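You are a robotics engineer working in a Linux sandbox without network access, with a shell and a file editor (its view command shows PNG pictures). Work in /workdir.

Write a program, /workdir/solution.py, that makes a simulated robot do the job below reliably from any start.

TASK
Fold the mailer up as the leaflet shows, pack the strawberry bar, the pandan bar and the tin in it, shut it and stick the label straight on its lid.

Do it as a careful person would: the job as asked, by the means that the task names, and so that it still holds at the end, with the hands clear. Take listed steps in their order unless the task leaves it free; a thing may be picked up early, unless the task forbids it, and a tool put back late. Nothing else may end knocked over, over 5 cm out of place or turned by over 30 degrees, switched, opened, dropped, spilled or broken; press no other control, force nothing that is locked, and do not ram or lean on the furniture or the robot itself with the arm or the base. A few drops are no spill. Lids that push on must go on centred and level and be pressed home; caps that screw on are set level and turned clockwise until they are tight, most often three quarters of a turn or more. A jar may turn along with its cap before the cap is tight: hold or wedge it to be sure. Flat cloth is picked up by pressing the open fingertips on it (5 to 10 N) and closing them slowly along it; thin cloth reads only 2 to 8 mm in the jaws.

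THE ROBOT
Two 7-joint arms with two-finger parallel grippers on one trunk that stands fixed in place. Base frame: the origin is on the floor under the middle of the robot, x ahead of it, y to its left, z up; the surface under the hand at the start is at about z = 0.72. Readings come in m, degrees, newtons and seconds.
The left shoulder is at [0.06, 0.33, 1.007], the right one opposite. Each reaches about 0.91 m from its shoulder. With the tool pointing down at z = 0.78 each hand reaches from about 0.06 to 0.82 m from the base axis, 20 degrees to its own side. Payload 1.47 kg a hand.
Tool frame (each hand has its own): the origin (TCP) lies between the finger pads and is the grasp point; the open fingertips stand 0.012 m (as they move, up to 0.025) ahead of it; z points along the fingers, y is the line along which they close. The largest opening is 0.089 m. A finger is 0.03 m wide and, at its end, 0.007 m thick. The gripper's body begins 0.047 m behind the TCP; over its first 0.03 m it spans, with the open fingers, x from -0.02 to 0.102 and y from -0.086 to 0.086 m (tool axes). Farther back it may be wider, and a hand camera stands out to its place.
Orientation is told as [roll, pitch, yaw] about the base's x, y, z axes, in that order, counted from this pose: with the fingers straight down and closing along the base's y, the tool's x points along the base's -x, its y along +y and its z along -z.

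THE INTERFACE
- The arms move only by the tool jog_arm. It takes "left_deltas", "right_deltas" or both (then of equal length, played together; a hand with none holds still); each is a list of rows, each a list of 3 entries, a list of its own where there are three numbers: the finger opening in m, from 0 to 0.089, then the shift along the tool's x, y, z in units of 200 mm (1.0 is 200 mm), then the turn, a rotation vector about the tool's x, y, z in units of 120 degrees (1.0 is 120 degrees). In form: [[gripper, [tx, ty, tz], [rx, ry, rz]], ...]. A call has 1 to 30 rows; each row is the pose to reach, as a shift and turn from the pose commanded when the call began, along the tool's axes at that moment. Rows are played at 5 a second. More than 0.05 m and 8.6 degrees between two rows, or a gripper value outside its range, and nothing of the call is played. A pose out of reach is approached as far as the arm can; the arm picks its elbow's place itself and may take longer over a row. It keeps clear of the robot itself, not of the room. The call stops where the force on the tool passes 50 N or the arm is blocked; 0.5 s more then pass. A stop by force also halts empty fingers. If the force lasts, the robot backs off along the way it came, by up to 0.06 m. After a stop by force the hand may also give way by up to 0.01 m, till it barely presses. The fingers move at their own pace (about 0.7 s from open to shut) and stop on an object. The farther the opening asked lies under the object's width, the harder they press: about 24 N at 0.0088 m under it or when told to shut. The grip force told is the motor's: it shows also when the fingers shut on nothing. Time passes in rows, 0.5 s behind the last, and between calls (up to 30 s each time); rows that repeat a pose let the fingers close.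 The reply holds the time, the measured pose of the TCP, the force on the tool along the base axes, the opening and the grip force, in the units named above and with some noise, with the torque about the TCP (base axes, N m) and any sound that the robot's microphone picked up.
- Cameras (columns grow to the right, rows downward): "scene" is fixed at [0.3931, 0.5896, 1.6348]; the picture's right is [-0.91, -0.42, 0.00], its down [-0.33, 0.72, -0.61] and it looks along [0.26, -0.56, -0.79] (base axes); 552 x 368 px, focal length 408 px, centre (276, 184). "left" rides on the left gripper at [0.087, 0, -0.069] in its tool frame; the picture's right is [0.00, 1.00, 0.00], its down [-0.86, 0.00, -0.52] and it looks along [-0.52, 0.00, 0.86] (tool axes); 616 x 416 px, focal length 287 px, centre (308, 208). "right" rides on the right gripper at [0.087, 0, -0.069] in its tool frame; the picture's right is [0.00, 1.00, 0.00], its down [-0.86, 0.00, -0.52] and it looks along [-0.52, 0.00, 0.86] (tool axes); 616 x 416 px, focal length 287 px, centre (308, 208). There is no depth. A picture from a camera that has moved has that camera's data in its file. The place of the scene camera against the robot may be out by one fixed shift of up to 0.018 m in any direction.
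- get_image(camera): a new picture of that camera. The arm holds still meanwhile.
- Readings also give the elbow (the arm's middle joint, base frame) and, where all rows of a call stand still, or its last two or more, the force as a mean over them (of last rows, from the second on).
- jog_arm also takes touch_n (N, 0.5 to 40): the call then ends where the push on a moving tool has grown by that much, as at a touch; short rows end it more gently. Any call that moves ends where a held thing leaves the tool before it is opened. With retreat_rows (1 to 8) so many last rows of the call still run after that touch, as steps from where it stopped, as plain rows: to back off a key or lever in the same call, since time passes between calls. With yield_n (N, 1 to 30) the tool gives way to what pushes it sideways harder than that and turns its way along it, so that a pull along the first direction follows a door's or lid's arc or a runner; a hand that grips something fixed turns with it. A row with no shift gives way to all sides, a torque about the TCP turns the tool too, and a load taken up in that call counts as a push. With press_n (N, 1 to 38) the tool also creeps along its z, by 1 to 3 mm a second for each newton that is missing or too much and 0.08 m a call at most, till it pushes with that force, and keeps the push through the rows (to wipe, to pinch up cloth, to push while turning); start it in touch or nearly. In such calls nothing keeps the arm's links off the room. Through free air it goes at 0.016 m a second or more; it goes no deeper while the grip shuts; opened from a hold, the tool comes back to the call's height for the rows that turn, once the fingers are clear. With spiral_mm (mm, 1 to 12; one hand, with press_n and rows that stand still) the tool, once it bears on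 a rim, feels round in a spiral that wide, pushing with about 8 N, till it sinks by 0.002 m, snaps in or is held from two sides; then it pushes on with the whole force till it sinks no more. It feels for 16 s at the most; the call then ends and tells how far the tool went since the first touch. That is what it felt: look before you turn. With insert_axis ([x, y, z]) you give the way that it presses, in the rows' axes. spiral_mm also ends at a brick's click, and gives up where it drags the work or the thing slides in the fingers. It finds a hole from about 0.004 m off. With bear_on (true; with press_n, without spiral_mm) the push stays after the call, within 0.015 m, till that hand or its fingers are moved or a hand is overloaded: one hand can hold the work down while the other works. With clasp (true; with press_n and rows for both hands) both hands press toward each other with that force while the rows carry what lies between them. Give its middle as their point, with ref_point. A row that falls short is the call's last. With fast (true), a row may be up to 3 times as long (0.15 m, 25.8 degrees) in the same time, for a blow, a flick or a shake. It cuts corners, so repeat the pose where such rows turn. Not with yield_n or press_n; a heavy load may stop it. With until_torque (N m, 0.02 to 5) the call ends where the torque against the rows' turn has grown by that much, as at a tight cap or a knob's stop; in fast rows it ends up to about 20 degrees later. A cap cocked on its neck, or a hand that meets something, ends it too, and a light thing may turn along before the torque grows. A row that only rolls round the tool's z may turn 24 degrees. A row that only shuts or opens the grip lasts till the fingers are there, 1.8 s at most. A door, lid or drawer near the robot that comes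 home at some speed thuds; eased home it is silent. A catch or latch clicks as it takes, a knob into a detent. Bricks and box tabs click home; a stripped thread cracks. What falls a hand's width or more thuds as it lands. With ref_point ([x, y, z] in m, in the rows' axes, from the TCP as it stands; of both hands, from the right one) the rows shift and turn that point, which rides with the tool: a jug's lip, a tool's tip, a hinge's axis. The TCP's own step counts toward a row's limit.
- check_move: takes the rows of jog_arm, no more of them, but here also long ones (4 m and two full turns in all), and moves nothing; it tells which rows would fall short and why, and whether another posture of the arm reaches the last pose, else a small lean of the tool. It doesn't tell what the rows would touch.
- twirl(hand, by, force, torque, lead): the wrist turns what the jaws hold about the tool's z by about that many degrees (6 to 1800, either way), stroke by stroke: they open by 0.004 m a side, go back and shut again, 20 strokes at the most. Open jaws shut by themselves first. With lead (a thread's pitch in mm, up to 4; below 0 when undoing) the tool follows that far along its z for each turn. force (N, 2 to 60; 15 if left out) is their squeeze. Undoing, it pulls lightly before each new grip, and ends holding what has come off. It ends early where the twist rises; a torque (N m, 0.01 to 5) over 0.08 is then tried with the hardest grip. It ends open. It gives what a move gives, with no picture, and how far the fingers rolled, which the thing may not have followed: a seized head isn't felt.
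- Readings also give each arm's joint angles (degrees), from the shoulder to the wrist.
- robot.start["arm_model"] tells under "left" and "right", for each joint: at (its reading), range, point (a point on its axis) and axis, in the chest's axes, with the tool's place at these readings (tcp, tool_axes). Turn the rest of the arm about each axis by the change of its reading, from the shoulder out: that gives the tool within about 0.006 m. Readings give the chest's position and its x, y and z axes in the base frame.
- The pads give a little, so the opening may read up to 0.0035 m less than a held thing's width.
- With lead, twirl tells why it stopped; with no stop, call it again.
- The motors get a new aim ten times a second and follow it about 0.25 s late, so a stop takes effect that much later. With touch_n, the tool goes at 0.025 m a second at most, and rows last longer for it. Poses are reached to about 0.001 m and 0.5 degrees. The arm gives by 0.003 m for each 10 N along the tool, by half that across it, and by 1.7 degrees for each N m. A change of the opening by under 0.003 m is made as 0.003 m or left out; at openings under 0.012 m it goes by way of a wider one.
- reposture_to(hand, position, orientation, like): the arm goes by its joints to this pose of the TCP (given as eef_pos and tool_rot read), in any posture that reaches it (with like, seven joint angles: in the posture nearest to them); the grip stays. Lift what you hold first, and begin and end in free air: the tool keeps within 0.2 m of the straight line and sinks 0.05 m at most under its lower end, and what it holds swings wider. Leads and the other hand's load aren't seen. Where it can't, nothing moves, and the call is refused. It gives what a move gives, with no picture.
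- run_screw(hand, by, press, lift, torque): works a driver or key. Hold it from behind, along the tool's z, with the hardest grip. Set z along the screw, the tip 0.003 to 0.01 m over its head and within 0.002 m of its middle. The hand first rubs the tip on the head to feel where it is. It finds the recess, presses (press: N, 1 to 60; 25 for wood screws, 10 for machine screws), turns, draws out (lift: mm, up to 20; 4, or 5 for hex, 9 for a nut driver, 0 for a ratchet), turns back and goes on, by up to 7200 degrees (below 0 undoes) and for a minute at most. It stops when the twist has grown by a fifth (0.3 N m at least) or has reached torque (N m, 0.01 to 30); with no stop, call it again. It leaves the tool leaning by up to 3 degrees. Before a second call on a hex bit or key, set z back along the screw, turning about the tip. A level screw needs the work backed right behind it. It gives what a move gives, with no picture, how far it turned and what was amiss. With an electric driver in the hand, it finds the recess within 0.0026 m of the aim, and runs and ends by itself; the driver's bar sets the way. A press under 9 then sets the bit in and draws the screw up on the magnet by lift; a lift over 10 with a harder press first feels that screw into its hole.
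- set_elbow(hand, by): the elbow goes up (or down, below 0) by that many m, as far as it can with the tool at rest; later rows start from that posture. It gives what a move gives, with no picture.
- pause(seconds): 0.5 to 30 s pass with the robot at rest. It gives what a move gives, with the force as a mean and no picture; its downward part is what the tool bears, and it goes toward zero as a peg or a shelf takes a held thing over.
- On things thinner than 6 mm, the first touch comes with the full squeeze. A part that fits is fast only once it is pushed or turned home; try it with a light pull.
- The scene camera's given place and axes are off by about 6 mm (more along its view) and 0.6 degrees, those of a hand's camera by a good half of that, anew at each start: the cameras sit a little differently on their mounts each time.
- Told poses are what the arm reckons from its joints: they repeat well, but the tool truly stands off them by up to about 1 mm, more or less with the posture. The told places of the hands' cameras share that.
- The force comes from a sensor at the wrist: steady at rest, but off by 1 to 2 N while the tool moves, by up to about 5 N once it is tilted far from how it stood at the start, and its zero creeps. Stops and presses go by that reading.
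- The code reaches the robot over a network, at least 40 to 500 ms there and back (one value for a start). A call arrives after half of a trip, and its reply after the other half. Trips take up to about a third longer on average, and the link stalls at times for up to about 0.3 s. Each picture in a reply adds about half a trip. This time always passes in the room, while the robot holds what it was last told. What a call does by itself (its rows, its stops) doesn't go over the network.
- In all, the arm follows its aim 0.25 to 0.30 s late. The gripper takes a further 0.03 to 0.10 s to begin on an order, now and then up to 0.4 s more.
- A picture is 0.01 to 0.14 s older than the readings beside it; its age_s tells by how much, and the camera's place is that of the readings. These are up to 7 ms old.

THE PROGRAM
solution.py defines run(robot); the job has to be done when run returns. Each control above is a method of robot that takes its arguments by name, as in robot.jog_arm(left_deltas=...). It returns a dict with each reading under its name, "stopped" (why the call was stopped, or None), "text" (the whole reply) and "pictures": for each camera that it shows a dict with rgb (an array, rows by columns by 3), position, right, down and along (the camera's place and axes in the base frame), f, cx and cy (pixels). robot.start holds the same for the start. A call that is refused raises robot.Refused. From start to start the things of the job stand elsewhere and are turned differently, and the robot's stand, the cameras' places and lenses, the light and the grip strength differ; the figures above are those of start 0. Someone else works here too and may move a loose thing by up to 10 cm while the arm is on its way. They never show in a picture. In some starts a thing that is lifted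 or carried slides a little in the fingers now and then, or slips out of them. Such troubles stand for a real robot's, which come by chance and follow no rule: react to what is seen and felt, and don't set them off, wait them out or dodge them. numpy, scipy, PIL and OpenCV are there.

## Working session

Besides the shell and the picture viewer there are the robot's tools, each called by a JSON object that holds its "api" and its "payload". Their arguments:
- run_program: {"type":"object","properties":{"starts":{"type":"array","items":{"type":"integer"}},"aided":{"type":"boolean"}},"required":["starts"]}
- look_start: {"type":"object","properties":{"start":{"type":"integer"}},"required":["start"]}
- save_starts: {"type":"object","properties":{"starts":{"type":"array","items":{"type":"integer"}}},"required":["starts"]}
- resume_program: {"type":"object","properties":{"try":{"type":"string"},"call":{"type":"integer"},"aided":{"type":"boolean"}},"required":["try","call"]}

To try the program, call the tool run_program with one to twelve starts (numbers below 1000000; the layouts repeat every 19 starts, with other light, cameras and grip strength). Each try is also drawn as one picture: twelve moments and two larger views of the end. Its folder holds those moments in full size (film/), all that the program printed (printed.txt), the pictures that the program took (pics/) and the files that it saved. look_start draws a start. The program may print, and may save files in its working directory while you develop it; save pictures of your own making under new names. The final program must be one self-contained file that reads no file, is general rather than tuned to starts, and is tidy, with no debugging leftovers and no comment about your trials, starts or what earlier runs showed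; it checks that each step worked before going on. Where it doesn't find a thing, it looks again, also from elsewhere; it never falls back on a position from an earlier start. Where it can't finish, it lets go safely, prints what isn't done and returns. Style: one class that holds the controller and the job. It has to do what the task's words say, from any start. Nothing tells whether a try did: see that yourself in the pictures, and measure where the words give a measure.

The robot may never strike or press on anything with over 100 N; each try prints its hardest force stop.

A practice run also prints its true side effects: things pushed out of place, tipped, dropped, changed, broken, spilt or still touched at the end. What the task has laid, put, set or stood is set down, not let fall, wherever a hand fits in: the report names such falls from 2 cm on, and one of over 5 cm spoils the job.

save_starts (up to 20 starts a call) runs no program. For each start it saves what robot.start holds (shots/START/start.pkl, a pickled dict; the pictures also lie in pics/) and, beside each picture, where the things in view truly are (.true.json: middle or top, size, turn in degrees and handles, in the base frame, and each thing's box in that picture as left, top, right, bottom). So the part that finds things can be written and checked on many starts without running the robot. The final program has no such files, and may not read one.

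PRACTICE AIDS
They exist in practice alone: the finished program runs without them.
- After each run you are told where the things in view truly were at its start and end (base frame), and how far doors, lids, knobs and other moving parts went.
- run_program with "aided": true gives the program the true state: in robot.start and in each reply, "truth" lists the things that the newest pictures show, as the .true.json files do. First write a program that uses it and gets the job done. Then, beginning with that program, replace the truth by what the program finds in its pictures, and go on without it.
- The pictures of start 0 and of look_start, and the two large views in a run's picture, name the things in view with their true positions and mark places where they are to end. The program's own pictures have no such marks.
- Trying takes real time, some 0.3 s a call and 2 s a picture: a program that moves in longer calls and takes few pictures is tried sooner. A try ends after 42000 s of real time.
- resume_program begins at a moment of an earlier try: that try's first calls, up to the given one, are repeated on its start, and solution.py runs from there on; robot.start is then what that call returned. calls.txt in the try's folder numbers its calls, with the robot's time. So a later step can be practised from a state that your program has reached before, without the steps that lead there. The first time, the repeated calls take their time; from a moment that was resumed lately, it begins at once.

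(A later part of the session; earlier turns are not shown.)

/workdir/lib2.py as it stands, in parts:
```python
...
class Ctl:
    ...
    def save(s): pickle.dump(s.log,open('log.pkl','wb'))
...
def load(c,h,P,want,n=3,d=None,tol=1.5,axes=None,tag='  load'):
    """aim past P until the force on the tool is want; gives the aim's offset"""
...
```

```bash
cd /workdir && cat fold.py; cat lg.py up.py vis.py
```

```text
    # ---- folding

    def scoop(self, edge, outward, aside, flip, pin, push):
        """Get the outer finger's pad behind a panel's edge while the far hand pins the floor at pin.

        One corner of the pad is pressed to the edge and rolled up with it, then the other corner is swung
        in lower down. Gives the edge's offset from where it was expected.
        """
        hand, out, lift = self.near, compass(outward), 28 * sin(14) + 0.5

        def corner(gap, height, *tilt):
            p = pose([*edge, height] + gap * out, hook_axes(outward, aside, *tilt), OPEN, (-14 * aside, OPEN / 2, 0))
            return flipped(p) if flip else p

        self.move(self.far, up(pin, 8), other=[corner(7, 10, 6, 2.5, 0)], step=45)
        down = self.touch(hand, corner(7, -6, 6, 2.5, 0), force=2, step=2)
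        height = down[0][2] - corner(7, 0, 6, 2.5, 0)[0][2]
        self.hold_down(self.far, pin, 33)
        contact, give = corner(0, height, 6, 2.5, 0), self.compliance(hand)
        aim = 2 * out - give @ (3 * Z + 2 * out)
        for _ in range(12):
            self.move(hand, shifted(contact, aim), step=3, settle=1)
            force = self.force(hand)
            missing = push + force[2] - force @ out
            if missing < 1 and force[2] > 1.5:
                break
            aim = aim - give @ (np.clip(missing, -2, 3) * (force[2] > 1.5) * out + np.clip(3 - force[2], -1, 2) * Z)
        self.S(f'rise {self.actual(hand)[0][2] - contact[0][2]:.1f} n={_}')
        offset = (self.actual(hand)[0] - contact[0]) @ out * out + height * Z
        self.S(f'edge {offset.round(1)}')
        by = offset - self.compliance(hand) @ (push * out)
        self.move(hand, shifted(corner(0, lift, 6, 3, 14), by), step=5, angle=4)
        self.move(hand, shifted(corner(0, lift, 0, 3.5, 14), by), shifted(corner(4, lift, -9, 5, 14), by), step=5, angle=3)
        self.S('scooped')
        return offset

    def pressed(self, path, steps, offset, outward, slant=0.):
        """A lifting path aimed into the edge, so that the pad keeps its friction hold."""
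        give, out = self.compliance(self.near), compass(outward)
        result = []
        for p, (angle, push, *_) in zip(path, steps):
            along = cos(slant) * (cos(angle) * out + sin(angle) * Z) + sin(slant) * compass(outward + 90)
            result.append(shifted(p, (offset @ along - offset[2] * along[2]) * along + offset[2] * Z - push * give @ along))
        return result

    def raise_back(self):
        near, far = self.near, self.far
        path = [flipped(on_wing(angle, 164.8, *rest)) for angle, _, *rest in BACK_LIFT]
        first = flipped(pose([237, 97, 0], hook_axes(19.3, 1, 6, 2.5, 0), OPEN, (-14, OPEN / 2, 0)))
        pin = pose([-25, -40, 7], tool(-90, -5, -18))
        self.approach(near, [first, path[0], path[-1]])
        self.approach(far, [pin])
        offset = self.scoop((230.4, 95), 19.3, 1, True, pin, 6.5)
        lift = self.pressed(path, BACK_LIFT, offset, 0, 19.3)
        self.move(near, lift[0], step=6, angle=4)
        self.move(near, *lift[1:3], step=10)
        self.move(near, *lift[3:], step=18)
        self.S('back up')
        self.move(near, *path[-2:2:-1], shifted(path[3], [16, 0, -4]), shifted(path[3], [20, 0, 100]), step=25)
        self.let_up(far)

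    def crease_back(self):
        near, far = self.near, self.far

        def behind(angle, radius, depth, along, *lean):
            point = [56.4 + radius * cos(angle) + 1.5 * sin(angle), along, 1.5 + radius * sin(angle) - 1.5 * cos(angle)]
            return pose(point, tool(0, *lean), 0, (-15, 0, -depth))

        path = [behind(*step) for step in BACK_CREASE]
        pin = pose([0, -205, 5], tool(0, 0, -15))
        self.approach(near, [path[0], path[5], path[8], path[-1]])
        self.approach(far, [pin])
        self.move(far, up(pin, 8), other=[up(path[0], 70)], step=45)
        self.hold_down(far, pin, 32)
        self.move(near, *path[:9], step=20)
        self.S('wing')
        self.move(near, *path[9:12], step=12)
        self.S('wall')
        self.overbend(lambda angle: behind(angle, 62, 0, 40, 4, 6), 135)
        free = behind(84, 150, 0, 118, 10, 24)
        self.move(near, *path[11:5:-1], free, shifted(free, [15, 70, 40]), step=20)
        self.let_up(far); self.pic('scene'); self.S('rest')

    def overbend(self, at, start):
        """Press a wall far over and give the crease time to set."""
        self.move(self.near, at(start), at(146), at(155), step=6, settle=10)
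        self.S('155')
        self.move(self.near, at(161), step=3, settle=10)
        self.S('161')
        self.move(self.near, at(166), step=3, settle=18)
        self.S('166')
        self.move(self.near, at(150), at(start), step=8)

    def raise_front(self):
        near, far = self.near, self.far
        path = [on_front(angle, 74.6, *rest) for angle, _, *rest in FRONT_LIFT]
        first = flipped(pose([-138, 30, 0], hook_axes(180, -1, 6, 2.5, 0), OPEN, (14, OPEN / 2, 0)))
        pin = pose([12, -15, 9], tool(-90, 0, -22))
        over = [on_front(angle, 63, 0, 0, 14, 8, 22) for angle in (80, 90)]
        self.approach(near, [first, path[1], path[-1], over[-1]])
        self.approach(far, [pin])
        offset = self.scoop((-131, 30), 180, -1, True, pin, 6.5)
        lift = self.pressed(path, FRONT_LIFT, offset, 180)
        self.move(near, *lift[:3], step=8)
        self.move(near, *lift[3:], *over, step=7)
        self.S('front up')
        rest = [on_front(angle, 76, 12, 0, 14, 8, 22) for angle in (68, 54, 36)]
        self.move(near, over[0], *rest, shifted(rest[-1], [-14, 0, 0]), shifted(rest[-1], [-16, 0, 60]), step=12)
        self.let_up(far)

    def crease_front(self):
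        near, far = self.near, self.far

        def behind(angle, radius, depth):
            point = [-56.4 - radius * cos(angle) - 1.5 * sin(angle), -40, 1.5 + radius * sin(angle) - 1.5 * cos(angle)]
            return pose(point, tool(75, -14, 10), 0, (10, 7, -depth))

        hook = [behind(32, 86, 12)] + [behind(angle, 75, 12) for angle in (36, 50, 64)]
        over = [behind(angle, 63, 0) for angle in (78, 92, 105, 118, 130, 158)]
        pin = pose([-15, -205, 5], tool(0, 0, -18))
        self.approach(near, [hook[0], over[1], over[-1]])
        self.approach(far, [pin])
        self.move(far, up(pin, 8), other=[up(hook[0], 30)], step=45)
        self.hold_down(far, pin, 32)
        self.move(near, *hook, *over[:5], step=12)
        self.S('130')
        self.overbend(lambda angle: behind(angle, 63, 0), 135)
        self.move(near, *over[-2::-1], behind(60, 80, 12), behind(66, 170, 12), step=15)
        self.let_up(far)
        self.stand_back()

    def fold_ear(self, end):
        """Sweep the ear of the back (end 1) or front (end -1) wall round, pushing low down by its foot."""
        path = [pose([end * (56.4 + 0.1 * z - radius * sin(angle)), 89.8 + radius * cos(angle), z], tool(*lean))
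                for angle, radius, z, *lean in EAR_SWEEP[end]]
        start = shifted(path[0], [0, 45, 20])
        self.approach(self.near, [start, *path[::3]])
        self.move(self.near, up(start, 60), start, path[0], step=45)
        self.move(self.near, *path[1:], step=9, settle=3)
        self.move(self.near, *path[-2:3:-1], shifted(path[4], [0, 50, 40]), step=15)
        self.S('ear rest')

    def pin_floor(self):
        pin = pose([-18, -12, 6], tool(180, 0, -11))
        entry = shifted(pin, [-24, 0, 90])
        self.approach(self.far, [entry, pin])
        self.move(self.far, entry, up(pin, 70), up(pin, 30), step=30)
        return pin

    def leave_floor(self):
        self.let_up(self.far, 25)
        here = self.aimed(self.far)
        self.move(self.far, shifted(here, [0, -15, 55]), shifted(here, [-20, -60, 90]), shifted(here, [-20, -130, 130]))

    def fold_side(self):
        near, far = self.near, self.far
        path = [on_hinge(93, 90, -1, -14, angle, 155.2, *rest) for angle, _, *rest in SIDE_LIFT]
        first = pose([-14, 255, 0], hook_axes(90, -1, 6, 2.5, 0), OPEN, (14, OPEN / 2, 0))

        def rolled(roll, reach, pitch, opening, finger):
            point = panel_point({'left outer': 90, 'left top': roll / 2, 'left inner': roll / 2}, 'left inner',
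                                (-12, 175.2 + reach, 0))
            return pose(point, tool(180, 0, pitch), opening, (0, finger * opening / 2, 0))

        over = [rolled(roll, 62, pitch, 18, 1) for roll, pitch in ((5, 20), (20, 24), (35, 28), (52, 28), (65, 24), (78, 20))]
        self.approach(near, [first, path[1], path[-1], over[-1]])
        offset = self.scoop((-14, 248.5), 90, -1, False, self.pin_floor(), 4.5)
        lift = self.pressed(path, SIDE_LIFT, offset, 90)
        self.move(near, lift[0], step=6, angle=4)
        self.move(near, *lift[1:3], step=10)
        self.S('side 22')
        self.move(near, *lift[3:], step=12)
        self.S('side up')
        self.move(near, *over[:4], step=8)
        self.S('roll 52')
        self.leave_floor()
        self.move(near, *over[4:], step=8)
        self.S('roll 78')
        self.move(near, rolled(88, 60, 20, 18, 1), *(rolled(88, 58, 20, g, 1) for g in (12, 6, 0)), step=5)
        self.move(near, rolled(90, 55, -10, 0, -1), step=5)
        self.S('swap')
        self.move(near, *(rolled(92, 54, -10, g, -1) for g in range(8, 81, 8)), step=6)
        self.S('open')
        self.move(near, rolled(95, 54, 12, 80, -1), step=6, angle=4)
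        self.S('astride')
        steps = []
        for roll in range(102, 167, 8):
            pitch, reach = np.interp(roll, (95, 140, 166), (12, 5, 0)), np.interp(roll, (95, 140), (54, 66))
            inset = 95.5 - rolled(roll, reach, 0, 0, 0)[0][1]
            steps.append(rolled(roll, reach, pitch, inset / cos(pitch), -1))
        self.move(near, *steps[:6], step=6)
        self.S('roll 142')
        self.move(near, *steps[6:], step=6)
        self.S('roll 166')
        low = pose([-12, 89.6, 12], tool(180), 6)
        self.move(near, opened(shifted(low, [0, -3, 0]), 14), opened(low, 0), step=3, settle=4)
        self.S('squeeze')
        self.move(near, low, settle=2)
        self.S('eased')
        low = up(low, -4)
        for force in (20, 30, 42):
            self.bear(near, low, force * Z, within=4, along=np.outer(Z, Z))
            self.S(f'pushed {self.actual(near)[0][2] - 25:.1f}')
        self.move(near, self.aimed(near), settle=10)
        self.S('held')
        self.move(near, up(low, 2), step=4)
        self.move(near, opened(up(low, 2), 24), settle=1)
        self.S('open')
        self.move(near, opened(up(low, 20), 60), opened(up(low, 95), 70))

    def press_home(self, top):
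        near = self.near
        self.move(near, up(top, 24), settle=2)
        self.move(near, up(top, 6))
        top = self.touch(near, up(top, -6))
        self.bear(near, top, 24 * Z, within=4)
        self.bear(near, top, 38 * Z, within=4)
        self.move(near, self.aimed(near), settle=8)
        self.S('pressed')
        self.move(near, top, step=4)
        self.move(near, up(top, 10), shifted(top, [-15, 0, 40]))
        self.S('free')

    def carry(self, hand, place):
        """Take the box by its front wall and slide it to (x, y, yaw)."""
        grip = pose([-56.4, 0, 48], tool(90), 0)
        start = self.origin, self.axes
        self.set_frame(place, self.side)
        end = self.to_base(grip)
        self.origin, self.axes = start
        end = self.to_frame(end)
        self.approach(hand, [grip, end])
        self.move(hand, opened(up(grip, 50), 44), opened(grip, 44), step=30)
        self.move(hand, grip, settle=1)
        self.S('gripped', hand)
        self.move(hand, up(grip, 1), up(end, 1), end, step=10, angle=3)
        self.move(hand, opened(end, 30), opened(up(end, 60), 30))
        self.set_frame(place, self.side)
        self.S('moved', hand)

    def stand_back(self):
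        """Both hands up, out to their sides and into a known posture."""
        for hand in HANDS:
            self.park(hand)
import pickle,sys,numpy as np,glob
np.set_printoptions(suppress=True,linewidth=200)
L=pickle.load(open(glob.glob(f'/workdir/runs/{sys.argv[1]}*/log.pkl')[0],'rb'))
for o in L:
    if int(sys.argv[2])<=o['n']<int(sys.argv[3]) and 'left_eef_pos' in o:
        print(o['n'],o['name'][:4],*[f"{h[0]} {np.round(np.array(o[h+'_eef_pos'])*1000,1)} {o[h+'_tool_rot']} g{o[h+'_grip_width']*1000:.1f} F{o[h+'_contact_force']} T{o[h+'_wrist_torque']} q{np.round(o[h+'_joint angles']).astype(int)}" for h in (sys.argv[4:] or ('left','right'))])
import sys
from PIL import Image
# usage: up.py out scale cols rot files...
out=sys.argv[1]; sc=float(sys.argv[2]); cols=int(sys.argv[3]); rot=int(sys.argv[4]); fs=sys.argv[5:]
from PIL import ImageDraw
ims=[Image.open(f).convert('RGB').rotate(rot,expand=True) for f in fs]
ims=[i.resize((int(i.width*sc),int(i.height*sc)),Image.LANCZOS) for i in ims]
w=max(i.width for i in ims); h=max(i.height for i in ims)
W=Image.new('RGB',(w*min(cols,len(ims)),h*((len(ims)+cols-1)//cols)))
for j,i in enumerate(ims):
    ImageDraw.Draw(i).text((3,3),fs[j].split('/')[-1],fill=(255,255,0))
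    W.paste(i,(w*(j%cols),h*(j//cols)))
W.save(out)
import json,numpy as np,cv2
from PIL import Image
def load(f):
    d=json.load(open(f[:-4]+'.json')); d={k:(np.array(v) if isinstance(v,list) else v) for k,v in d.items()}
    d['rgb']=np.array(Image.open(f).convert('RGB')); return d
def proj(p,X):
    D=np.asarray(X,float)-p['position']; z=D@p['along']
    return np.stack([p['cx']+p['f']*(D@p['right'])/z,p['cy']+p['f']*(D@p['down'])/z],-1)
def rect(p,o,ex,ey,us,vs):
    U,V=np.meshgrid(us,vs); X=np.array(o)+U[...,None]*np.array(ex)+V[...,None]*np.array(ey)
    q=proj(p,X).astype(np.float32)-0.5
    return cv2.remap(p['rgb'],q[...,0],q[...,1],cv2.INTER_CUBIC)
def grid(im,us,vs,step=0.01):
    im=im.copy(); ov=im.copy()
    for ax,a in enumerate((us,vs)):
        for t in np.arange(np.ceil(min(a)/step),np.floor(max(a)/step)+1):
            i=int(np.argmin(abs(a-t*step))); col=(255,255,0) if t%5==0 else (0,255,255)
            if ax==0:
                cv2.line(ov,(i,0),(i,im.shape[0]),col,1)
                if t%5==0: cv2.putText(im,str(int(round(t*step*1000))),(i+2,12),0,0.45,(255,0,0),1);cv2.putText(ov,str(int(round(t*step*1000))),(i+2,12),0,0.45,(255,0,0),1)
            else:
                cv2.line(ov,(0,i),(im.shape[1],i),col,1)
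                if t%5==0: cv2.putText(im,str(int(round(t*step*1000))),(2,i-2),0,0.45,(255,0,0),1);cv2.putText(ov,str(int(round(t*step*1000))),(2,i-2),0,0.45,(255,0,0),1)
    return cv2.addWeighted(im,0.75,ov,0.25,0)
```

```bash
cd /workdir && ls runs | tail -8; ls runs/054*; ls runs/054*/pics; python3 -c "
import json
d=json.load(open('shots/8/pics/000_scene.true.json'))
for t in (d if isinstance(d,list) else d.get('things',d)):
    if 'label' in str(t.get('name')) or 'leaf' in str(t.get('name')): print(t)
"; ls shots/8 shots/8/pics start0 start0/pics
```

```text
047_start8
048_start8
049_start8
050_start8
051_start8
052_start8
053_start8
054_start8
calls.txt
film
film.png
log.pkl
pics
printed.txt
solution.py
state_next.pkl
state_peel.pkl
445_scene.json
445_scene.png
452_left.json
452_left.png
455_left.json
455_left.png
458_left.json
458_left.png
{'name': 'label', 'centre': [0.549, 0.342, 0.795], 'size': [0.1, 0.092, 0.0], 'yaw': -88.0, 'tilt': 0, 'foot_top_z': [0.794, 0.796], 'box': [195, 255, 269, 310]}
{'name': 'label feeder', 'centre': [0.586, 0.343, 0.757], 'size': [0.12, 0.118, 0.075], 'yaw': -88.0, 'tilt': 0, 'foot_top_z': [0.72, 0.795], 'box': [168, 246, 254, 336]}
shots/8:
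pics
start.pkl

shots/8/pics:
000_left.json
000_left.png
000_left.true.json
000_right.json
000_right.png
000_right.true.json
000_scene.json
000_scene.png
000_scene.true.json

start0:
pics

start0/pics:
000_left.json
000_left.png
000_right.json
000_right.png
000_scene.json
000_scene.png
```

```bash
cd /workdir && python3 up.py v/a.png 1.5 2 0 runs/054*/pics/452_left.png runs/054*/pics/455_left.png runs/054*/pics/458_left.png runs/054*/pics/445_scene.png; cat runs/054*/printed.txt | tail -30; tail -20 runs/054*/calls.txt | cut -c1-220
```

```text
== peel @379 t=733
  ease left 11 [-38 -30  -4 164  99  77 -44]
[0, 0, 4] 20 [ 0.1 -0.  -0.1] 20.0 [0.549, 0.342, 0.795] -88.0 [0.794, 0.796] [0.586, 0.343, 0.757]
[0, 0, 8] 20 [ 0.1 -0.1 -0.1] 20.0 [0.549, 0.342, 0.797] -88.0 [0.794, 0.799] [0.586, 0.343, 0.757]
[0, 0, 12] 20 [ 0.   0.1 -0.2] 20.0 [0.55, 0.342, 0.8] -88.0 [0.794, 0.805] [0.586, 0.343, 0.757]
[0, 0, 8] 12 [ 0.1 -0.1 -0.2] 12.1 [0.55, 0.342, 0.8] -88.0 [0.794, 0.806] [0.586, 0.343, 0.757]
[0, 0, 2] 0 [-1.1 -1.3 -3.8] 0.9 [0.55, 0.342, 0.798] -88.0 [0.796, 0.799] [0.587, 0.343, 0.758]
[-2, 0, 2] 0 [ 0.5 -1.7 -5.1] 1.5 [0.549, 0.342, 0.797] -88.0 [0.795, 0.8] [0.586, 0.343, 0.758]
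[-4, 0, 2] 0 [ 5.7 -2.4 -5.8] 1.5 [0.548, 0.342, 0.797] -88.0 [0.794, 0.8] [0.585, 0.343, 0.757]
== next @392 t=749
373 722.2 s jog_arm
374 723.0 s jog_arm
375 724.6 s jog_arm
376 728.4 s reposture_to
377 730.0 s jog_arm
378 732.7 s reposture_to
379 732.7 s get_image
380 736.4 s reposture_to
381 738.4 s jog_arm
382 740.5 s jog_arm
383 741.9 s jog_arm
384 743.1 s jog_arm
385 744.3 s jog_arm
386 744.3 s get_image
387 745.6 s jog_arm
388 747.0 s jog_arm
389 747.0 s get_image
390 748.1 s jog_arm
391 749.1 s jog_arm
392 749.1 s get_image
```

View /workdir/v/a.png

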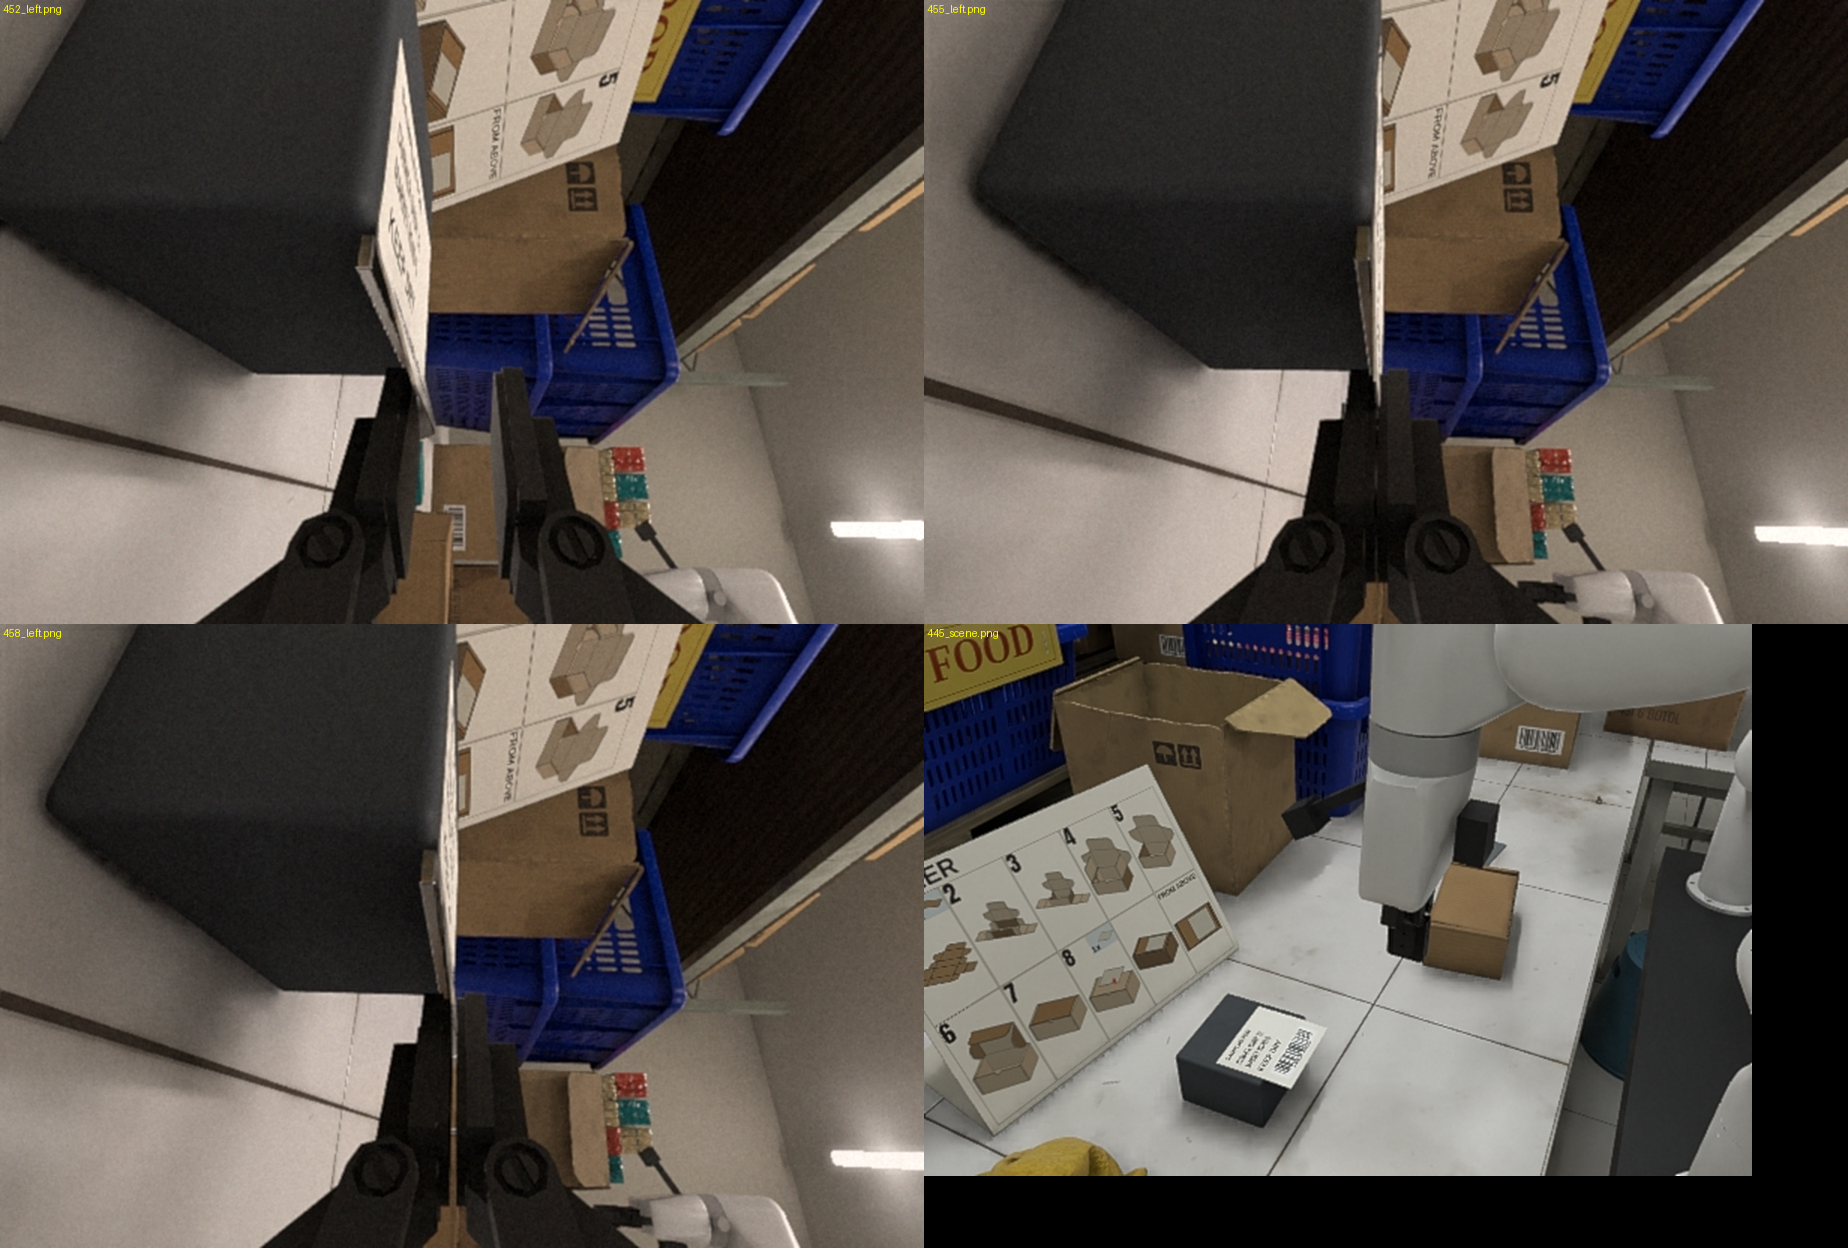

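View /workdir/start0/pics/000_scene.png

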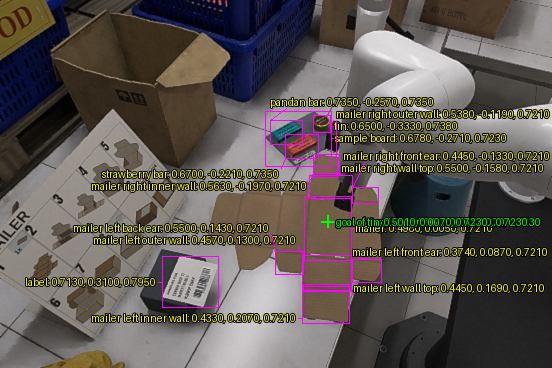

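```bash
cd /workdir && for r in 050 051 052 053; do echo "--- $r"; grep -A40 "== peel" runs/${r}_start8/printed.txt | cut -c1-170; done; grep -h "held:\|pinched:" runs/04[6-9]*/printed.txt | head -5
```

```text
--- 050
== peel @379 t=733
  ease left 14 [-35 -32  -4 161  94  69 -38]
pinched: F 2.1 2.7 2.3 g 2/24 |  | -141 -396 1 -82.0 
pull [-5, 0, 5] [0.547, 0.342, 0.797] -88.0 0 [0.794, 0.801]: F 10.1 2.0 -7.9 g 2/24 |  | -141 -396 1 -82.0 
pull [-15, 0, 12] [0.533, 0.343, 0.802] -87.0 2 [0.797, 0.807]: F 4.0 2.4 -12.7 g 1/24 |  | -141 -396 1 -82.0 
pull [-30, 0, 22] [0.52, 0.343, 0.811] -84.0 9 [0.802, 0.819]: F 3.1 3.1 -12.3 g 1/24 |  | -141 -396 1 -82.0 
pull [-50, 0, 35] [0.499, 0.343, 0.82] -83.0 14 [0.805, 0.835]: F 4.8 2.2 -16.2 g 2/24 |  | -141 -396 1 -82.0 
pull [-80, 0, 50] [0.468, 0.343, 0.83] -82.0 23 [0.809, 0.852]: F 4.0 2.7 -17.5 g 4/26 |  | -141 -396 1 -82.0 
== next @394 t=752
--- 051
== peel @379 t=733
  ease left 14 [-35 -33  -4 161  94  69 -38]
pinched: F 1.9 2.8 2.3 g 2/24 |  | -141 -396 1 -82.0 
pull (20, 0, 0) [0.55, 0.341, 0.803] -89.0 1 [0.795, 0.811] [0.586, 0.343, 0.757]: F 1.7 3.2 2.8 g 1/24 |  | -141 -396 1 -82.0 
pull (40, 0, 0) [0.549, 0.341, 0.807] -91.0 8 [0.795, 0.82] [0.586, 0.343, 0.757]: F 1.2 1.9 4.1 g 1/24 |  | -141 -396 1 -82.0 
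pull (60, 0, 0) [0.547, 0.34, 0.81] -93.0 0 [0.795, 0.824] [0.586, 0.343, 0.757]: F 2.5 2.5 3.0 g 0/24 |  | -141 -396 1 -82.0 
pull (60, 0, 1.5) [0.547, 0.34, 0.81] -93.0 0 [0.795, 0.824] [0.586, 0.343, 0.757]: F 4.9 2.6 0.7 g 0/24 |  |
pull (60, 10, 1.5) [0.547, 0.339, 0.81] -93.0 0 [0.795, 0.824] [0.586, 0.343, 0.757]: F -1.1 2.3 0.8 g 0/24 |  |
== next @391 t=749
--- 052
== peel @379 t=733
  ease left 14 [-35 -33  -4 161  94  69 -38]
pinched: F 1.8 2.6 2.6 g 2/24 |  |
80: F -0.9 3.0 0.8 g 0/23 |  |
(80, 4) [-0.6  3.8 -2.9] [0.546, 0.341, 0.811] [0.795, 0.826] [0.586, 0.343, 0.757]
(80, 8) [-2.2  2.  -4.3] [0.546, 0.341, 0.811] [0.795, 0.826] [0.586, 0.343, 0.757]
(80, 12) [-2.7  2.1 -4.2] [0.546, 0.341, 0.811] [0.795, 0.826] [0.586, 0.343, 0.757]
(80, 18) [-4.5  2.8 -4.8] [0.546, 0.341, 0.811] [0.795, 0.826] [0.586, 0.343, 0.757]
(80, 30) [-4.2  1.9 -7.3] [0.546, 0.341, 0.811] [0.795, 0.827] [0.586, 0.343, 0.758]
  !391 stopped in row 5 (left hand): the held thing left the tool; the commanded pose is now the measured one
STOP: F 0.6 1.6 0.3 g 0/23 |  |
SETBACK move stopped
--- 053
== peel @379 t=733
  ease left 12 [-38 -29  -4 163  99  76 -45]
pinched: F 1.7 2.5 -0.1 g 0/24 |  |
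[-1, 0, 1] [ 3.6  0.6 -0.2] 0.4 [0.549, 0.342, 0.795] -88.0 [0.794, 0.796] [0.586, 0.343, 0.757]
[-2, 0, 1] [ 5.6  1.6 -0.2] 0.4 [0.549, 0.342, 0.795] -88.0 [0.794, 0.796] [0.586, 0.343, 0.757]
[-3, 0, 1] [ 6.8  0.4 -0.2] 0.4 [0.549, 0.342, 0.795] -88.0 [0.794, 0.796] [0.586, 0.343, 0.757]
[0, 0, 1] [-0.1  1.9  0. ] 0.4 [0.549, 0.342, 0.795] -88.0 [0.794, 0.796] [0.586, 0.343, 0.757]
[0, 0, 3] [ 0.3  2.9 -5.4] 0.4 [0.549, 0.342, 0.795] -88.0 [0.794, 0.797] [0.586, 0.343, 0.757]
[0, 0, 6] [  1.9   0.4 -12.1] 0.9 [0.55, 0.341, 0.798] -88.0 [0.796, 0.799] [0.586, 0.342, 0.758]
== next @391 t=748
held: F 0.1 -0.1 0.3 g 3/24 | lid=1 |
held: F 0.2 -1.5 0.4 g 3/25 |  |
pinched: F 1.7 -1.7 0.0 g 3/25 |  |
```

```bash
cd /workdir && python3 - <<'E'
import json
for s in range(19):
    T={}
    for c in ('scene','left','right'):
        d=json.load(open(f'shots/{s}/pics/000_{c}.true.json'))
        for t in (d if isinstance(d,list) else d.get('things',d)): T[t['name']]=t
    print(s,*[(n,T[n]['centre'],T[n]['size'],T[n]['yaw']) for n in ('label','label feeder') if n in T], T['mailer']['centre'],T['mailer']['yaw'])
E
```

```text
0 ('label', [0.713, 0.31, 0.795], [0.1, 0.092, 0.0], -79.0) [0.498, 0.005, 0.721] -72.0
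1 ('label', [0.544, 0.245, 0.795], [0.1, 0.092, 0.0], -93.0) [0.372, -0.025, 0.721] -97.0
2 ('label', [0.652, 0.405, 0.795], [0.1, 0.092, 0.0], -113.0) ('label feeder', [0.686, 0.39, 0.757], [0.12, 0.118, 0.075], -113.0) [0.453, 0.088, 0.721] -94.0
3 ('label', [0.532, 0.311, 0.795], [0.1, 0.092, 0.0], -101.0) ('label feeder', [0.568, 0.303, 0.757], [0.12, 0.118, 0.075], -101.0) [0.424, 0.041, 0.721] -94.0
4 ('label', [0.566, 0.267, 0.795], [0.1, 0.092, 0.0], -106.0) ('label feeder', [0.601, 0.257, 0.757], [0.12, 0.118, 0.075], -106.0) [0.377, -0.013, 0.721] -76.0
5 ('label', [0.562, 0.351, 0.795], [0.1, 0.092, 0.0], -107.0) ('label feeder', [0.597, 0.34, 0.757], [0.12, 0.118, 0.075], -107.0) [0.388, 0.1, 0.721] -88.0
6 ('label', [0.583, 0.296, 0.795], [0.1, 0.092, 0.0], -97.0) [0.401, 0.029, 0.721] -77.0
7 ('label', [0.564, 0.363, 0.795], [0.1, 0.092, 0.0], -74.0) ('label feeder', [0.599, 0.373, 0.757], [0.12, 0.118, 0.075], -74.0) [0.419, 0.091, 0.721] -111.0
8 ('label', [0.549, 0.342, 0.795], [0.1, 0.092, 0.0], -88.0) ('label feeder', [0.586, 0.343, 0.757], [0.12, 0.118, 0.075], -88.0) [0.415, 0.062, 0.721] -90.0
9 ('label', [0.662, 0.394, 0.795], [0.1, 0.092, 0.0], -97.0) [0.451, 0.027, 0.721] -72.0
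10 ('label', [0.674, 0.364, 0.795], [0.1, 0.092, 0.0], -68.0) [0.504, 0.124, 0.721] -88.0
11 ('label', [0.591, 0.378, 0.795], [0.1, 0.092, 0.0], -83.0) [0.407, 0.073, 0.721] -91.0
12 ('label', [0.637, 0.365, 0.795], [0.1, 0.092, 0.0], -66.0) [0.405, 0.082, 0.721] -79.0
13 ('label', [0.537, 0.44, 0.795], [0.1, 0.092, 0.0], -77.0) [0.346, 0.15, 0.721] -83.0
14 ('label', [0.733, 0.386, 0.795], [0.1, 0.092, 0.0], -89.0) ('label feeder', [0.77, 0.387, 0.757], [0.12, 0.118, 0.075], -89.0) [0.524, 0.162, 0.721] -120.0
15 ('label', [0.536, 0.333, 0.795], [0.1, 0.092, 0.0], -72.0) [0.376, 0.03, 0.721] -63.0
16 ('label', [0.691, 0.333, 0.795], [0.1, 0.092, 0.0], -120.0) ('label feeder', [0.723, 0.315, 0.757], [0.12, 0.118, 0.075], -120.0) [0.56, 0.016, 0.721] -87.0
17 ('label', [0.639, 0.349, 0.795], [0.1, 0.092, 0.0], -93.0) [0.467, 0.007, 0.721] -112.0
18 ('label', [0.628, 0.374, 0.795], [0.1, 0.092, 0.0], -105.0) [0.39, 0.007, 0.721] -82.0
```

```bash
cd /workdir && for r in 051 052; do echo "--- $r"; sed -n '/def label_grip/,/^import pickle/p' runs/${r}_start8/solution.py | head -60; ls runs/${r}_start8/pics; done; python3 lg.py 052 380 395 left | cut -c1-200
```

```text
--- 051
    def label_grip(self, opening=0., slope=0.):
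        """The pinch on the label's near edge, in a frame at the label's middle."""
        axes = turn(Y, slope) @ turn(Z, -35) @ tool(90, -82)
        return pose([-36, 6, 0], axes, opening)

    def take_label(self, height):
        hand = 'left'
        grip = up(self.label_grip(), height)
        start = opened(shifted(grip, [-45, 20, 3]), 20)
        self.approach(hand, [start, grip])
        self.move(hand, up(start, 60), start, step=45)
        self.move(hand, opened(grip, 20), step=10)
        self.move(hand, grip, settle=3)
        self.S('pinched', hand)
        def peeled(angle, front, out=0.):
            rot = turn(Y, angle)
            hinge = np.array([-15.3, 0, height])
            return hinge + [front, 0, 0] + rot @ (grip[0] - hinge - [front + out, 0, 0]), rot @ grip[1], 0.

        for d in ((20, 0, 0), (40, 0, 0), (60, 0, 0), (60, 0, 1.5), (60, 10, 1.5), (60, 20, 1.5), (60, 30, 1.5), (60, 45, 1.5), (60, 61, 1.5), (60, 61, 12)):
            ok = Job.move(self, hand, peeled(*d), step=4, angle=5, settle=1, carrying=True, touch_n=8)
            t = self.T['label']
            self.S(f"pull {d} {t['centre']} {t['yaw']} {t['tilt']} {t['foot_top_z']} {self.T['label feeder']['centre']}", hand)
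            if d[0] == 60 and d[1] in (0, 20, 45, 61): self.pic('left')
            if not ok: break
        self.pic('scene')

import pickle
444_scene.json
444_scene.png
452_left.json
452_left.png
454_left.json
454_left.png
456_scene.json
456_scene.png
--- 052
    def label_grip(self, opening=0., slope=0.):
        """The pinch on the label's near edge, in a frame at the label's middle."""
        axes = turn(Y, slope) @ turn(Z, -35) @ tool(90, -82)
        return pose([-36, 6, 0], axes, opening)

    def take_label(self, height):
        hand = 'left'
        grip = up(self.label_grip(), height)
        start = opened(shifted(grip, [-45, 20, 3]), 20)
        self.approach(hand, [start, grip])
        self.move(hand, up(start, 60), start, step=45)
        self.move(hand, opened(grip, 20), step=10)
        self.move(hand, grip, settle=3)
        self.S('pinched', hand)
        def peeled(angle, second=0., third=0., out=0.):
            rot = turn(Y, angle)
            hinge = np.array([46 - 30.7 * (cos(second) + cos(third)), 0, height + 30.7 * (sin(second) + sin(third)) + out])
            return hinge + rot @ (grip[0] - [-15.3, 0, height]), rot @ grip[1], 0.

        self.move(hand, peeled(20), peeled(40), peeled(60), peeled(80), step=8, settle=2, carrying=True)
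        self.S('80', hand)
        for d in ((80, 4), (80, 8), (80, 12), (80, 18), (80, 30), (80, 55), (80, 80), (80, 80, 8), (80, 80, 18), (80, 80, 45), (80, 80, 80), (80, 80, 80, 20)):
            self.move(hand, peeled(*d), step=4, angle=5, settle=1, carrying=True)
            t = self.T['label']; f = self.force(hand)
            print(d, f.round(1), t['centre'], t['foot_top_z'], self.T['label feeder']['centre'])
            if d[1:] in ((30,), (80, 18), (80, 80, 20)): self.pic('left')
            if np.linalg.norm(f - [2, 2.5, 3]) > 16: break
        self.pic('left')

import pickle
445_scene.json
445_scene.png
456_left.json
456_left.png
458_scene.json
458_scene.png
380 repo l [ 447.6  378.3 1050. ] [81.8, 0.1, -123.1] g0.0 F[1.4, 2.4, 0.1] T[-0.06, 0.03, -0.37] q[-35 -33  -4 161  94  69 -38]
381 jog_ l [446.9 378.3 802. ] [81.8, 0.1, -123.1] g20.0 F[1.5, 2.4, -0.2] T[-0.08, 0.01, -0.38] q[-35  24  -7 154 105  84 -88]
382 jog_ l [492.7 359.2 798.7] [81.8, 0.0, -123.1] g20.0 F[1.4, 2.5, -0.1] T[-0.08, 0.01, -0.38] q[-30  27  -3 149 114  81 -86]
383 jog_ l [493.  359.3 799.5] [82.5, -0.6, -123.1] g2.0 F[1.7, 2.7, 2.6] T[-0.57, -0.12, -0.35] q[-31  27  -2 149 113  82 -86]
384 jog_ l [528.7 361.8 836. ] [4.0, -34.3, -94.5] g0.4 F[-1.0, 3.0, 0.8] T[-0.18, 0.11, 0.01] q[-15  18  -3 120  40  60  43]
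385 jog_ l [528.3 361.2 837. ] [4.0, -34.2, -94.6] g0.4 F[-0.7, 3.8, -2.9] T[-0.13, 0.12, 0.02] q[-15  18  -3 120  40  60  43]
386 jog_ l [528.6 360.9 838.8] [3.8, -34.3, -94.5] g0.4 F[-2.3, 1.9, -4.3] T[-0.17, 0.18, 0.04] q[-15  18  -3 120  40  60  43]
387 jog_ l [528.4 360.6 841.1] [3.7, -34.3, -94.4] g0.4 F[-2.8, 2.0, -4.2] T[-0.19, 0.22, 0.05] q[-15  17  -3 120  40  60  43]
388 jog_ l [529.1 360.4 843.7] [3.4, -34.3, -94.2] g0.4 F[-4.6, 2.6, -4.8] T[-0.16, 0.32, 0.05] q[-15  17  -3 120  40  61  44]
389 jog_ l [531.4 360.3 847.7] [3.3, -34.4, -94.2] g0.9 F[-4.3, 1.8, -7.3] T[-0.15, 0.31, 0.04] q[-15  17  -3 119  39  61  45]
391 jog_ l [542.2 361.2 861.4] [4.2, -34.3, -94.8] g0.0 F[0.5, 1.6, 0.3] T[-0.18, 0.07, -0.03] q[-15  17  -3 117  39  63  46]
```

```bash
cd /workdir && python3 up.py v/a.png 1.5 2 0 runs/051*/pics/452_left.png runs/051*/pics/454_left.png runs/052*/pics/456_left.png runs/052*/pics/458_scene.png
```

```text
(no output)
```

View /workdir/v/a.png

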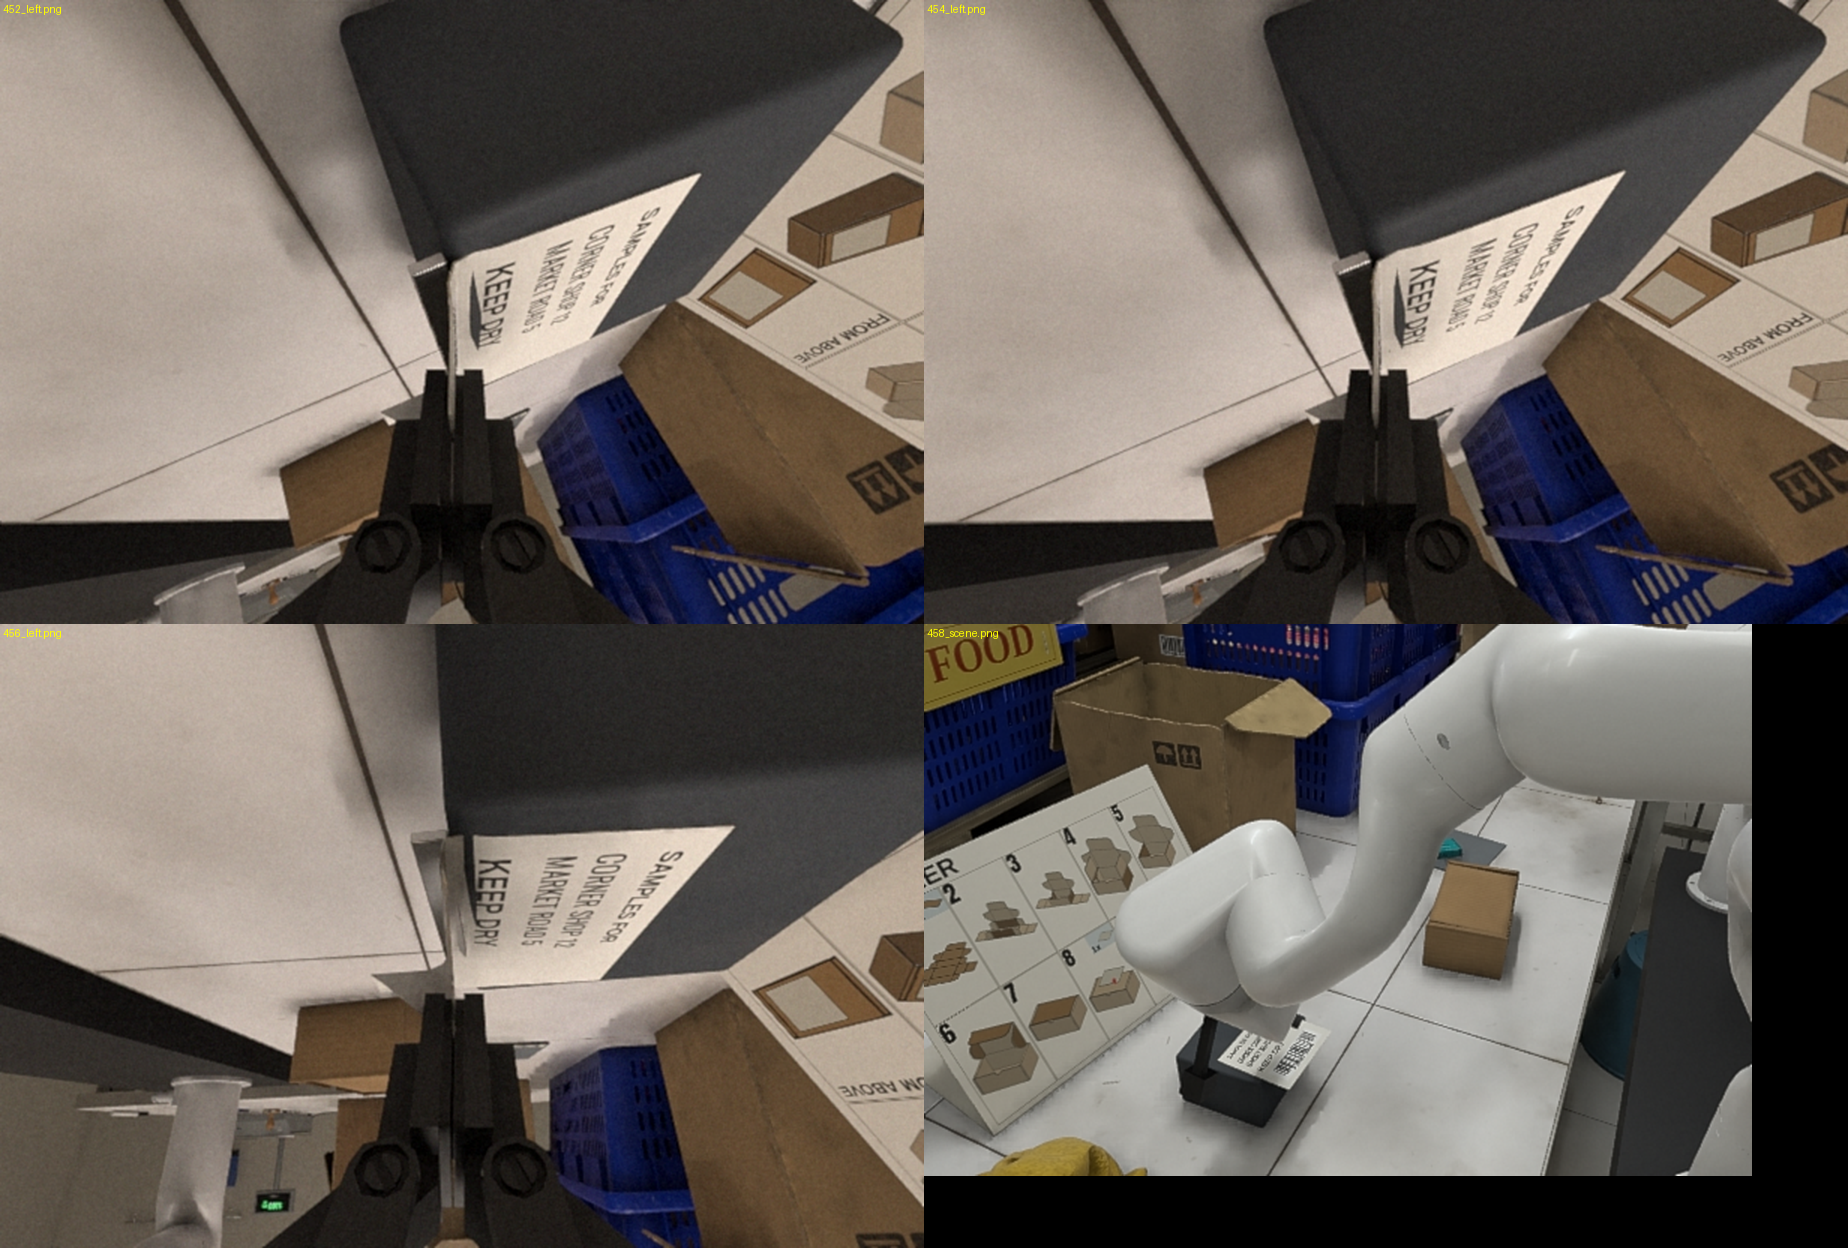

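```bash
cd /workdir && python3 - <<'E'
from PIL import Image
import glob
a=Image.open(glob.glob('runs/051*/pics/452_left.png')[0]).crop((240,130,400,300)).resize((800,850),Image.LANCZOS)
b=Image.open(glob.glob('runs/052*/pics/456_left.png')[0]).crop((240,110,400,280)).resize((800,850),Image.LANCZOS)
W=Image.new('RGB',(1600,850)); W.paste(a,(0,0)); W.paste(b,(800,0)); W.save('v/a.png')
E
ls v | head -80
```

```text
a.png
b.png
c.png
left0.png
m0.png
m18.png
m9.png
right0.png
scene0.png
```

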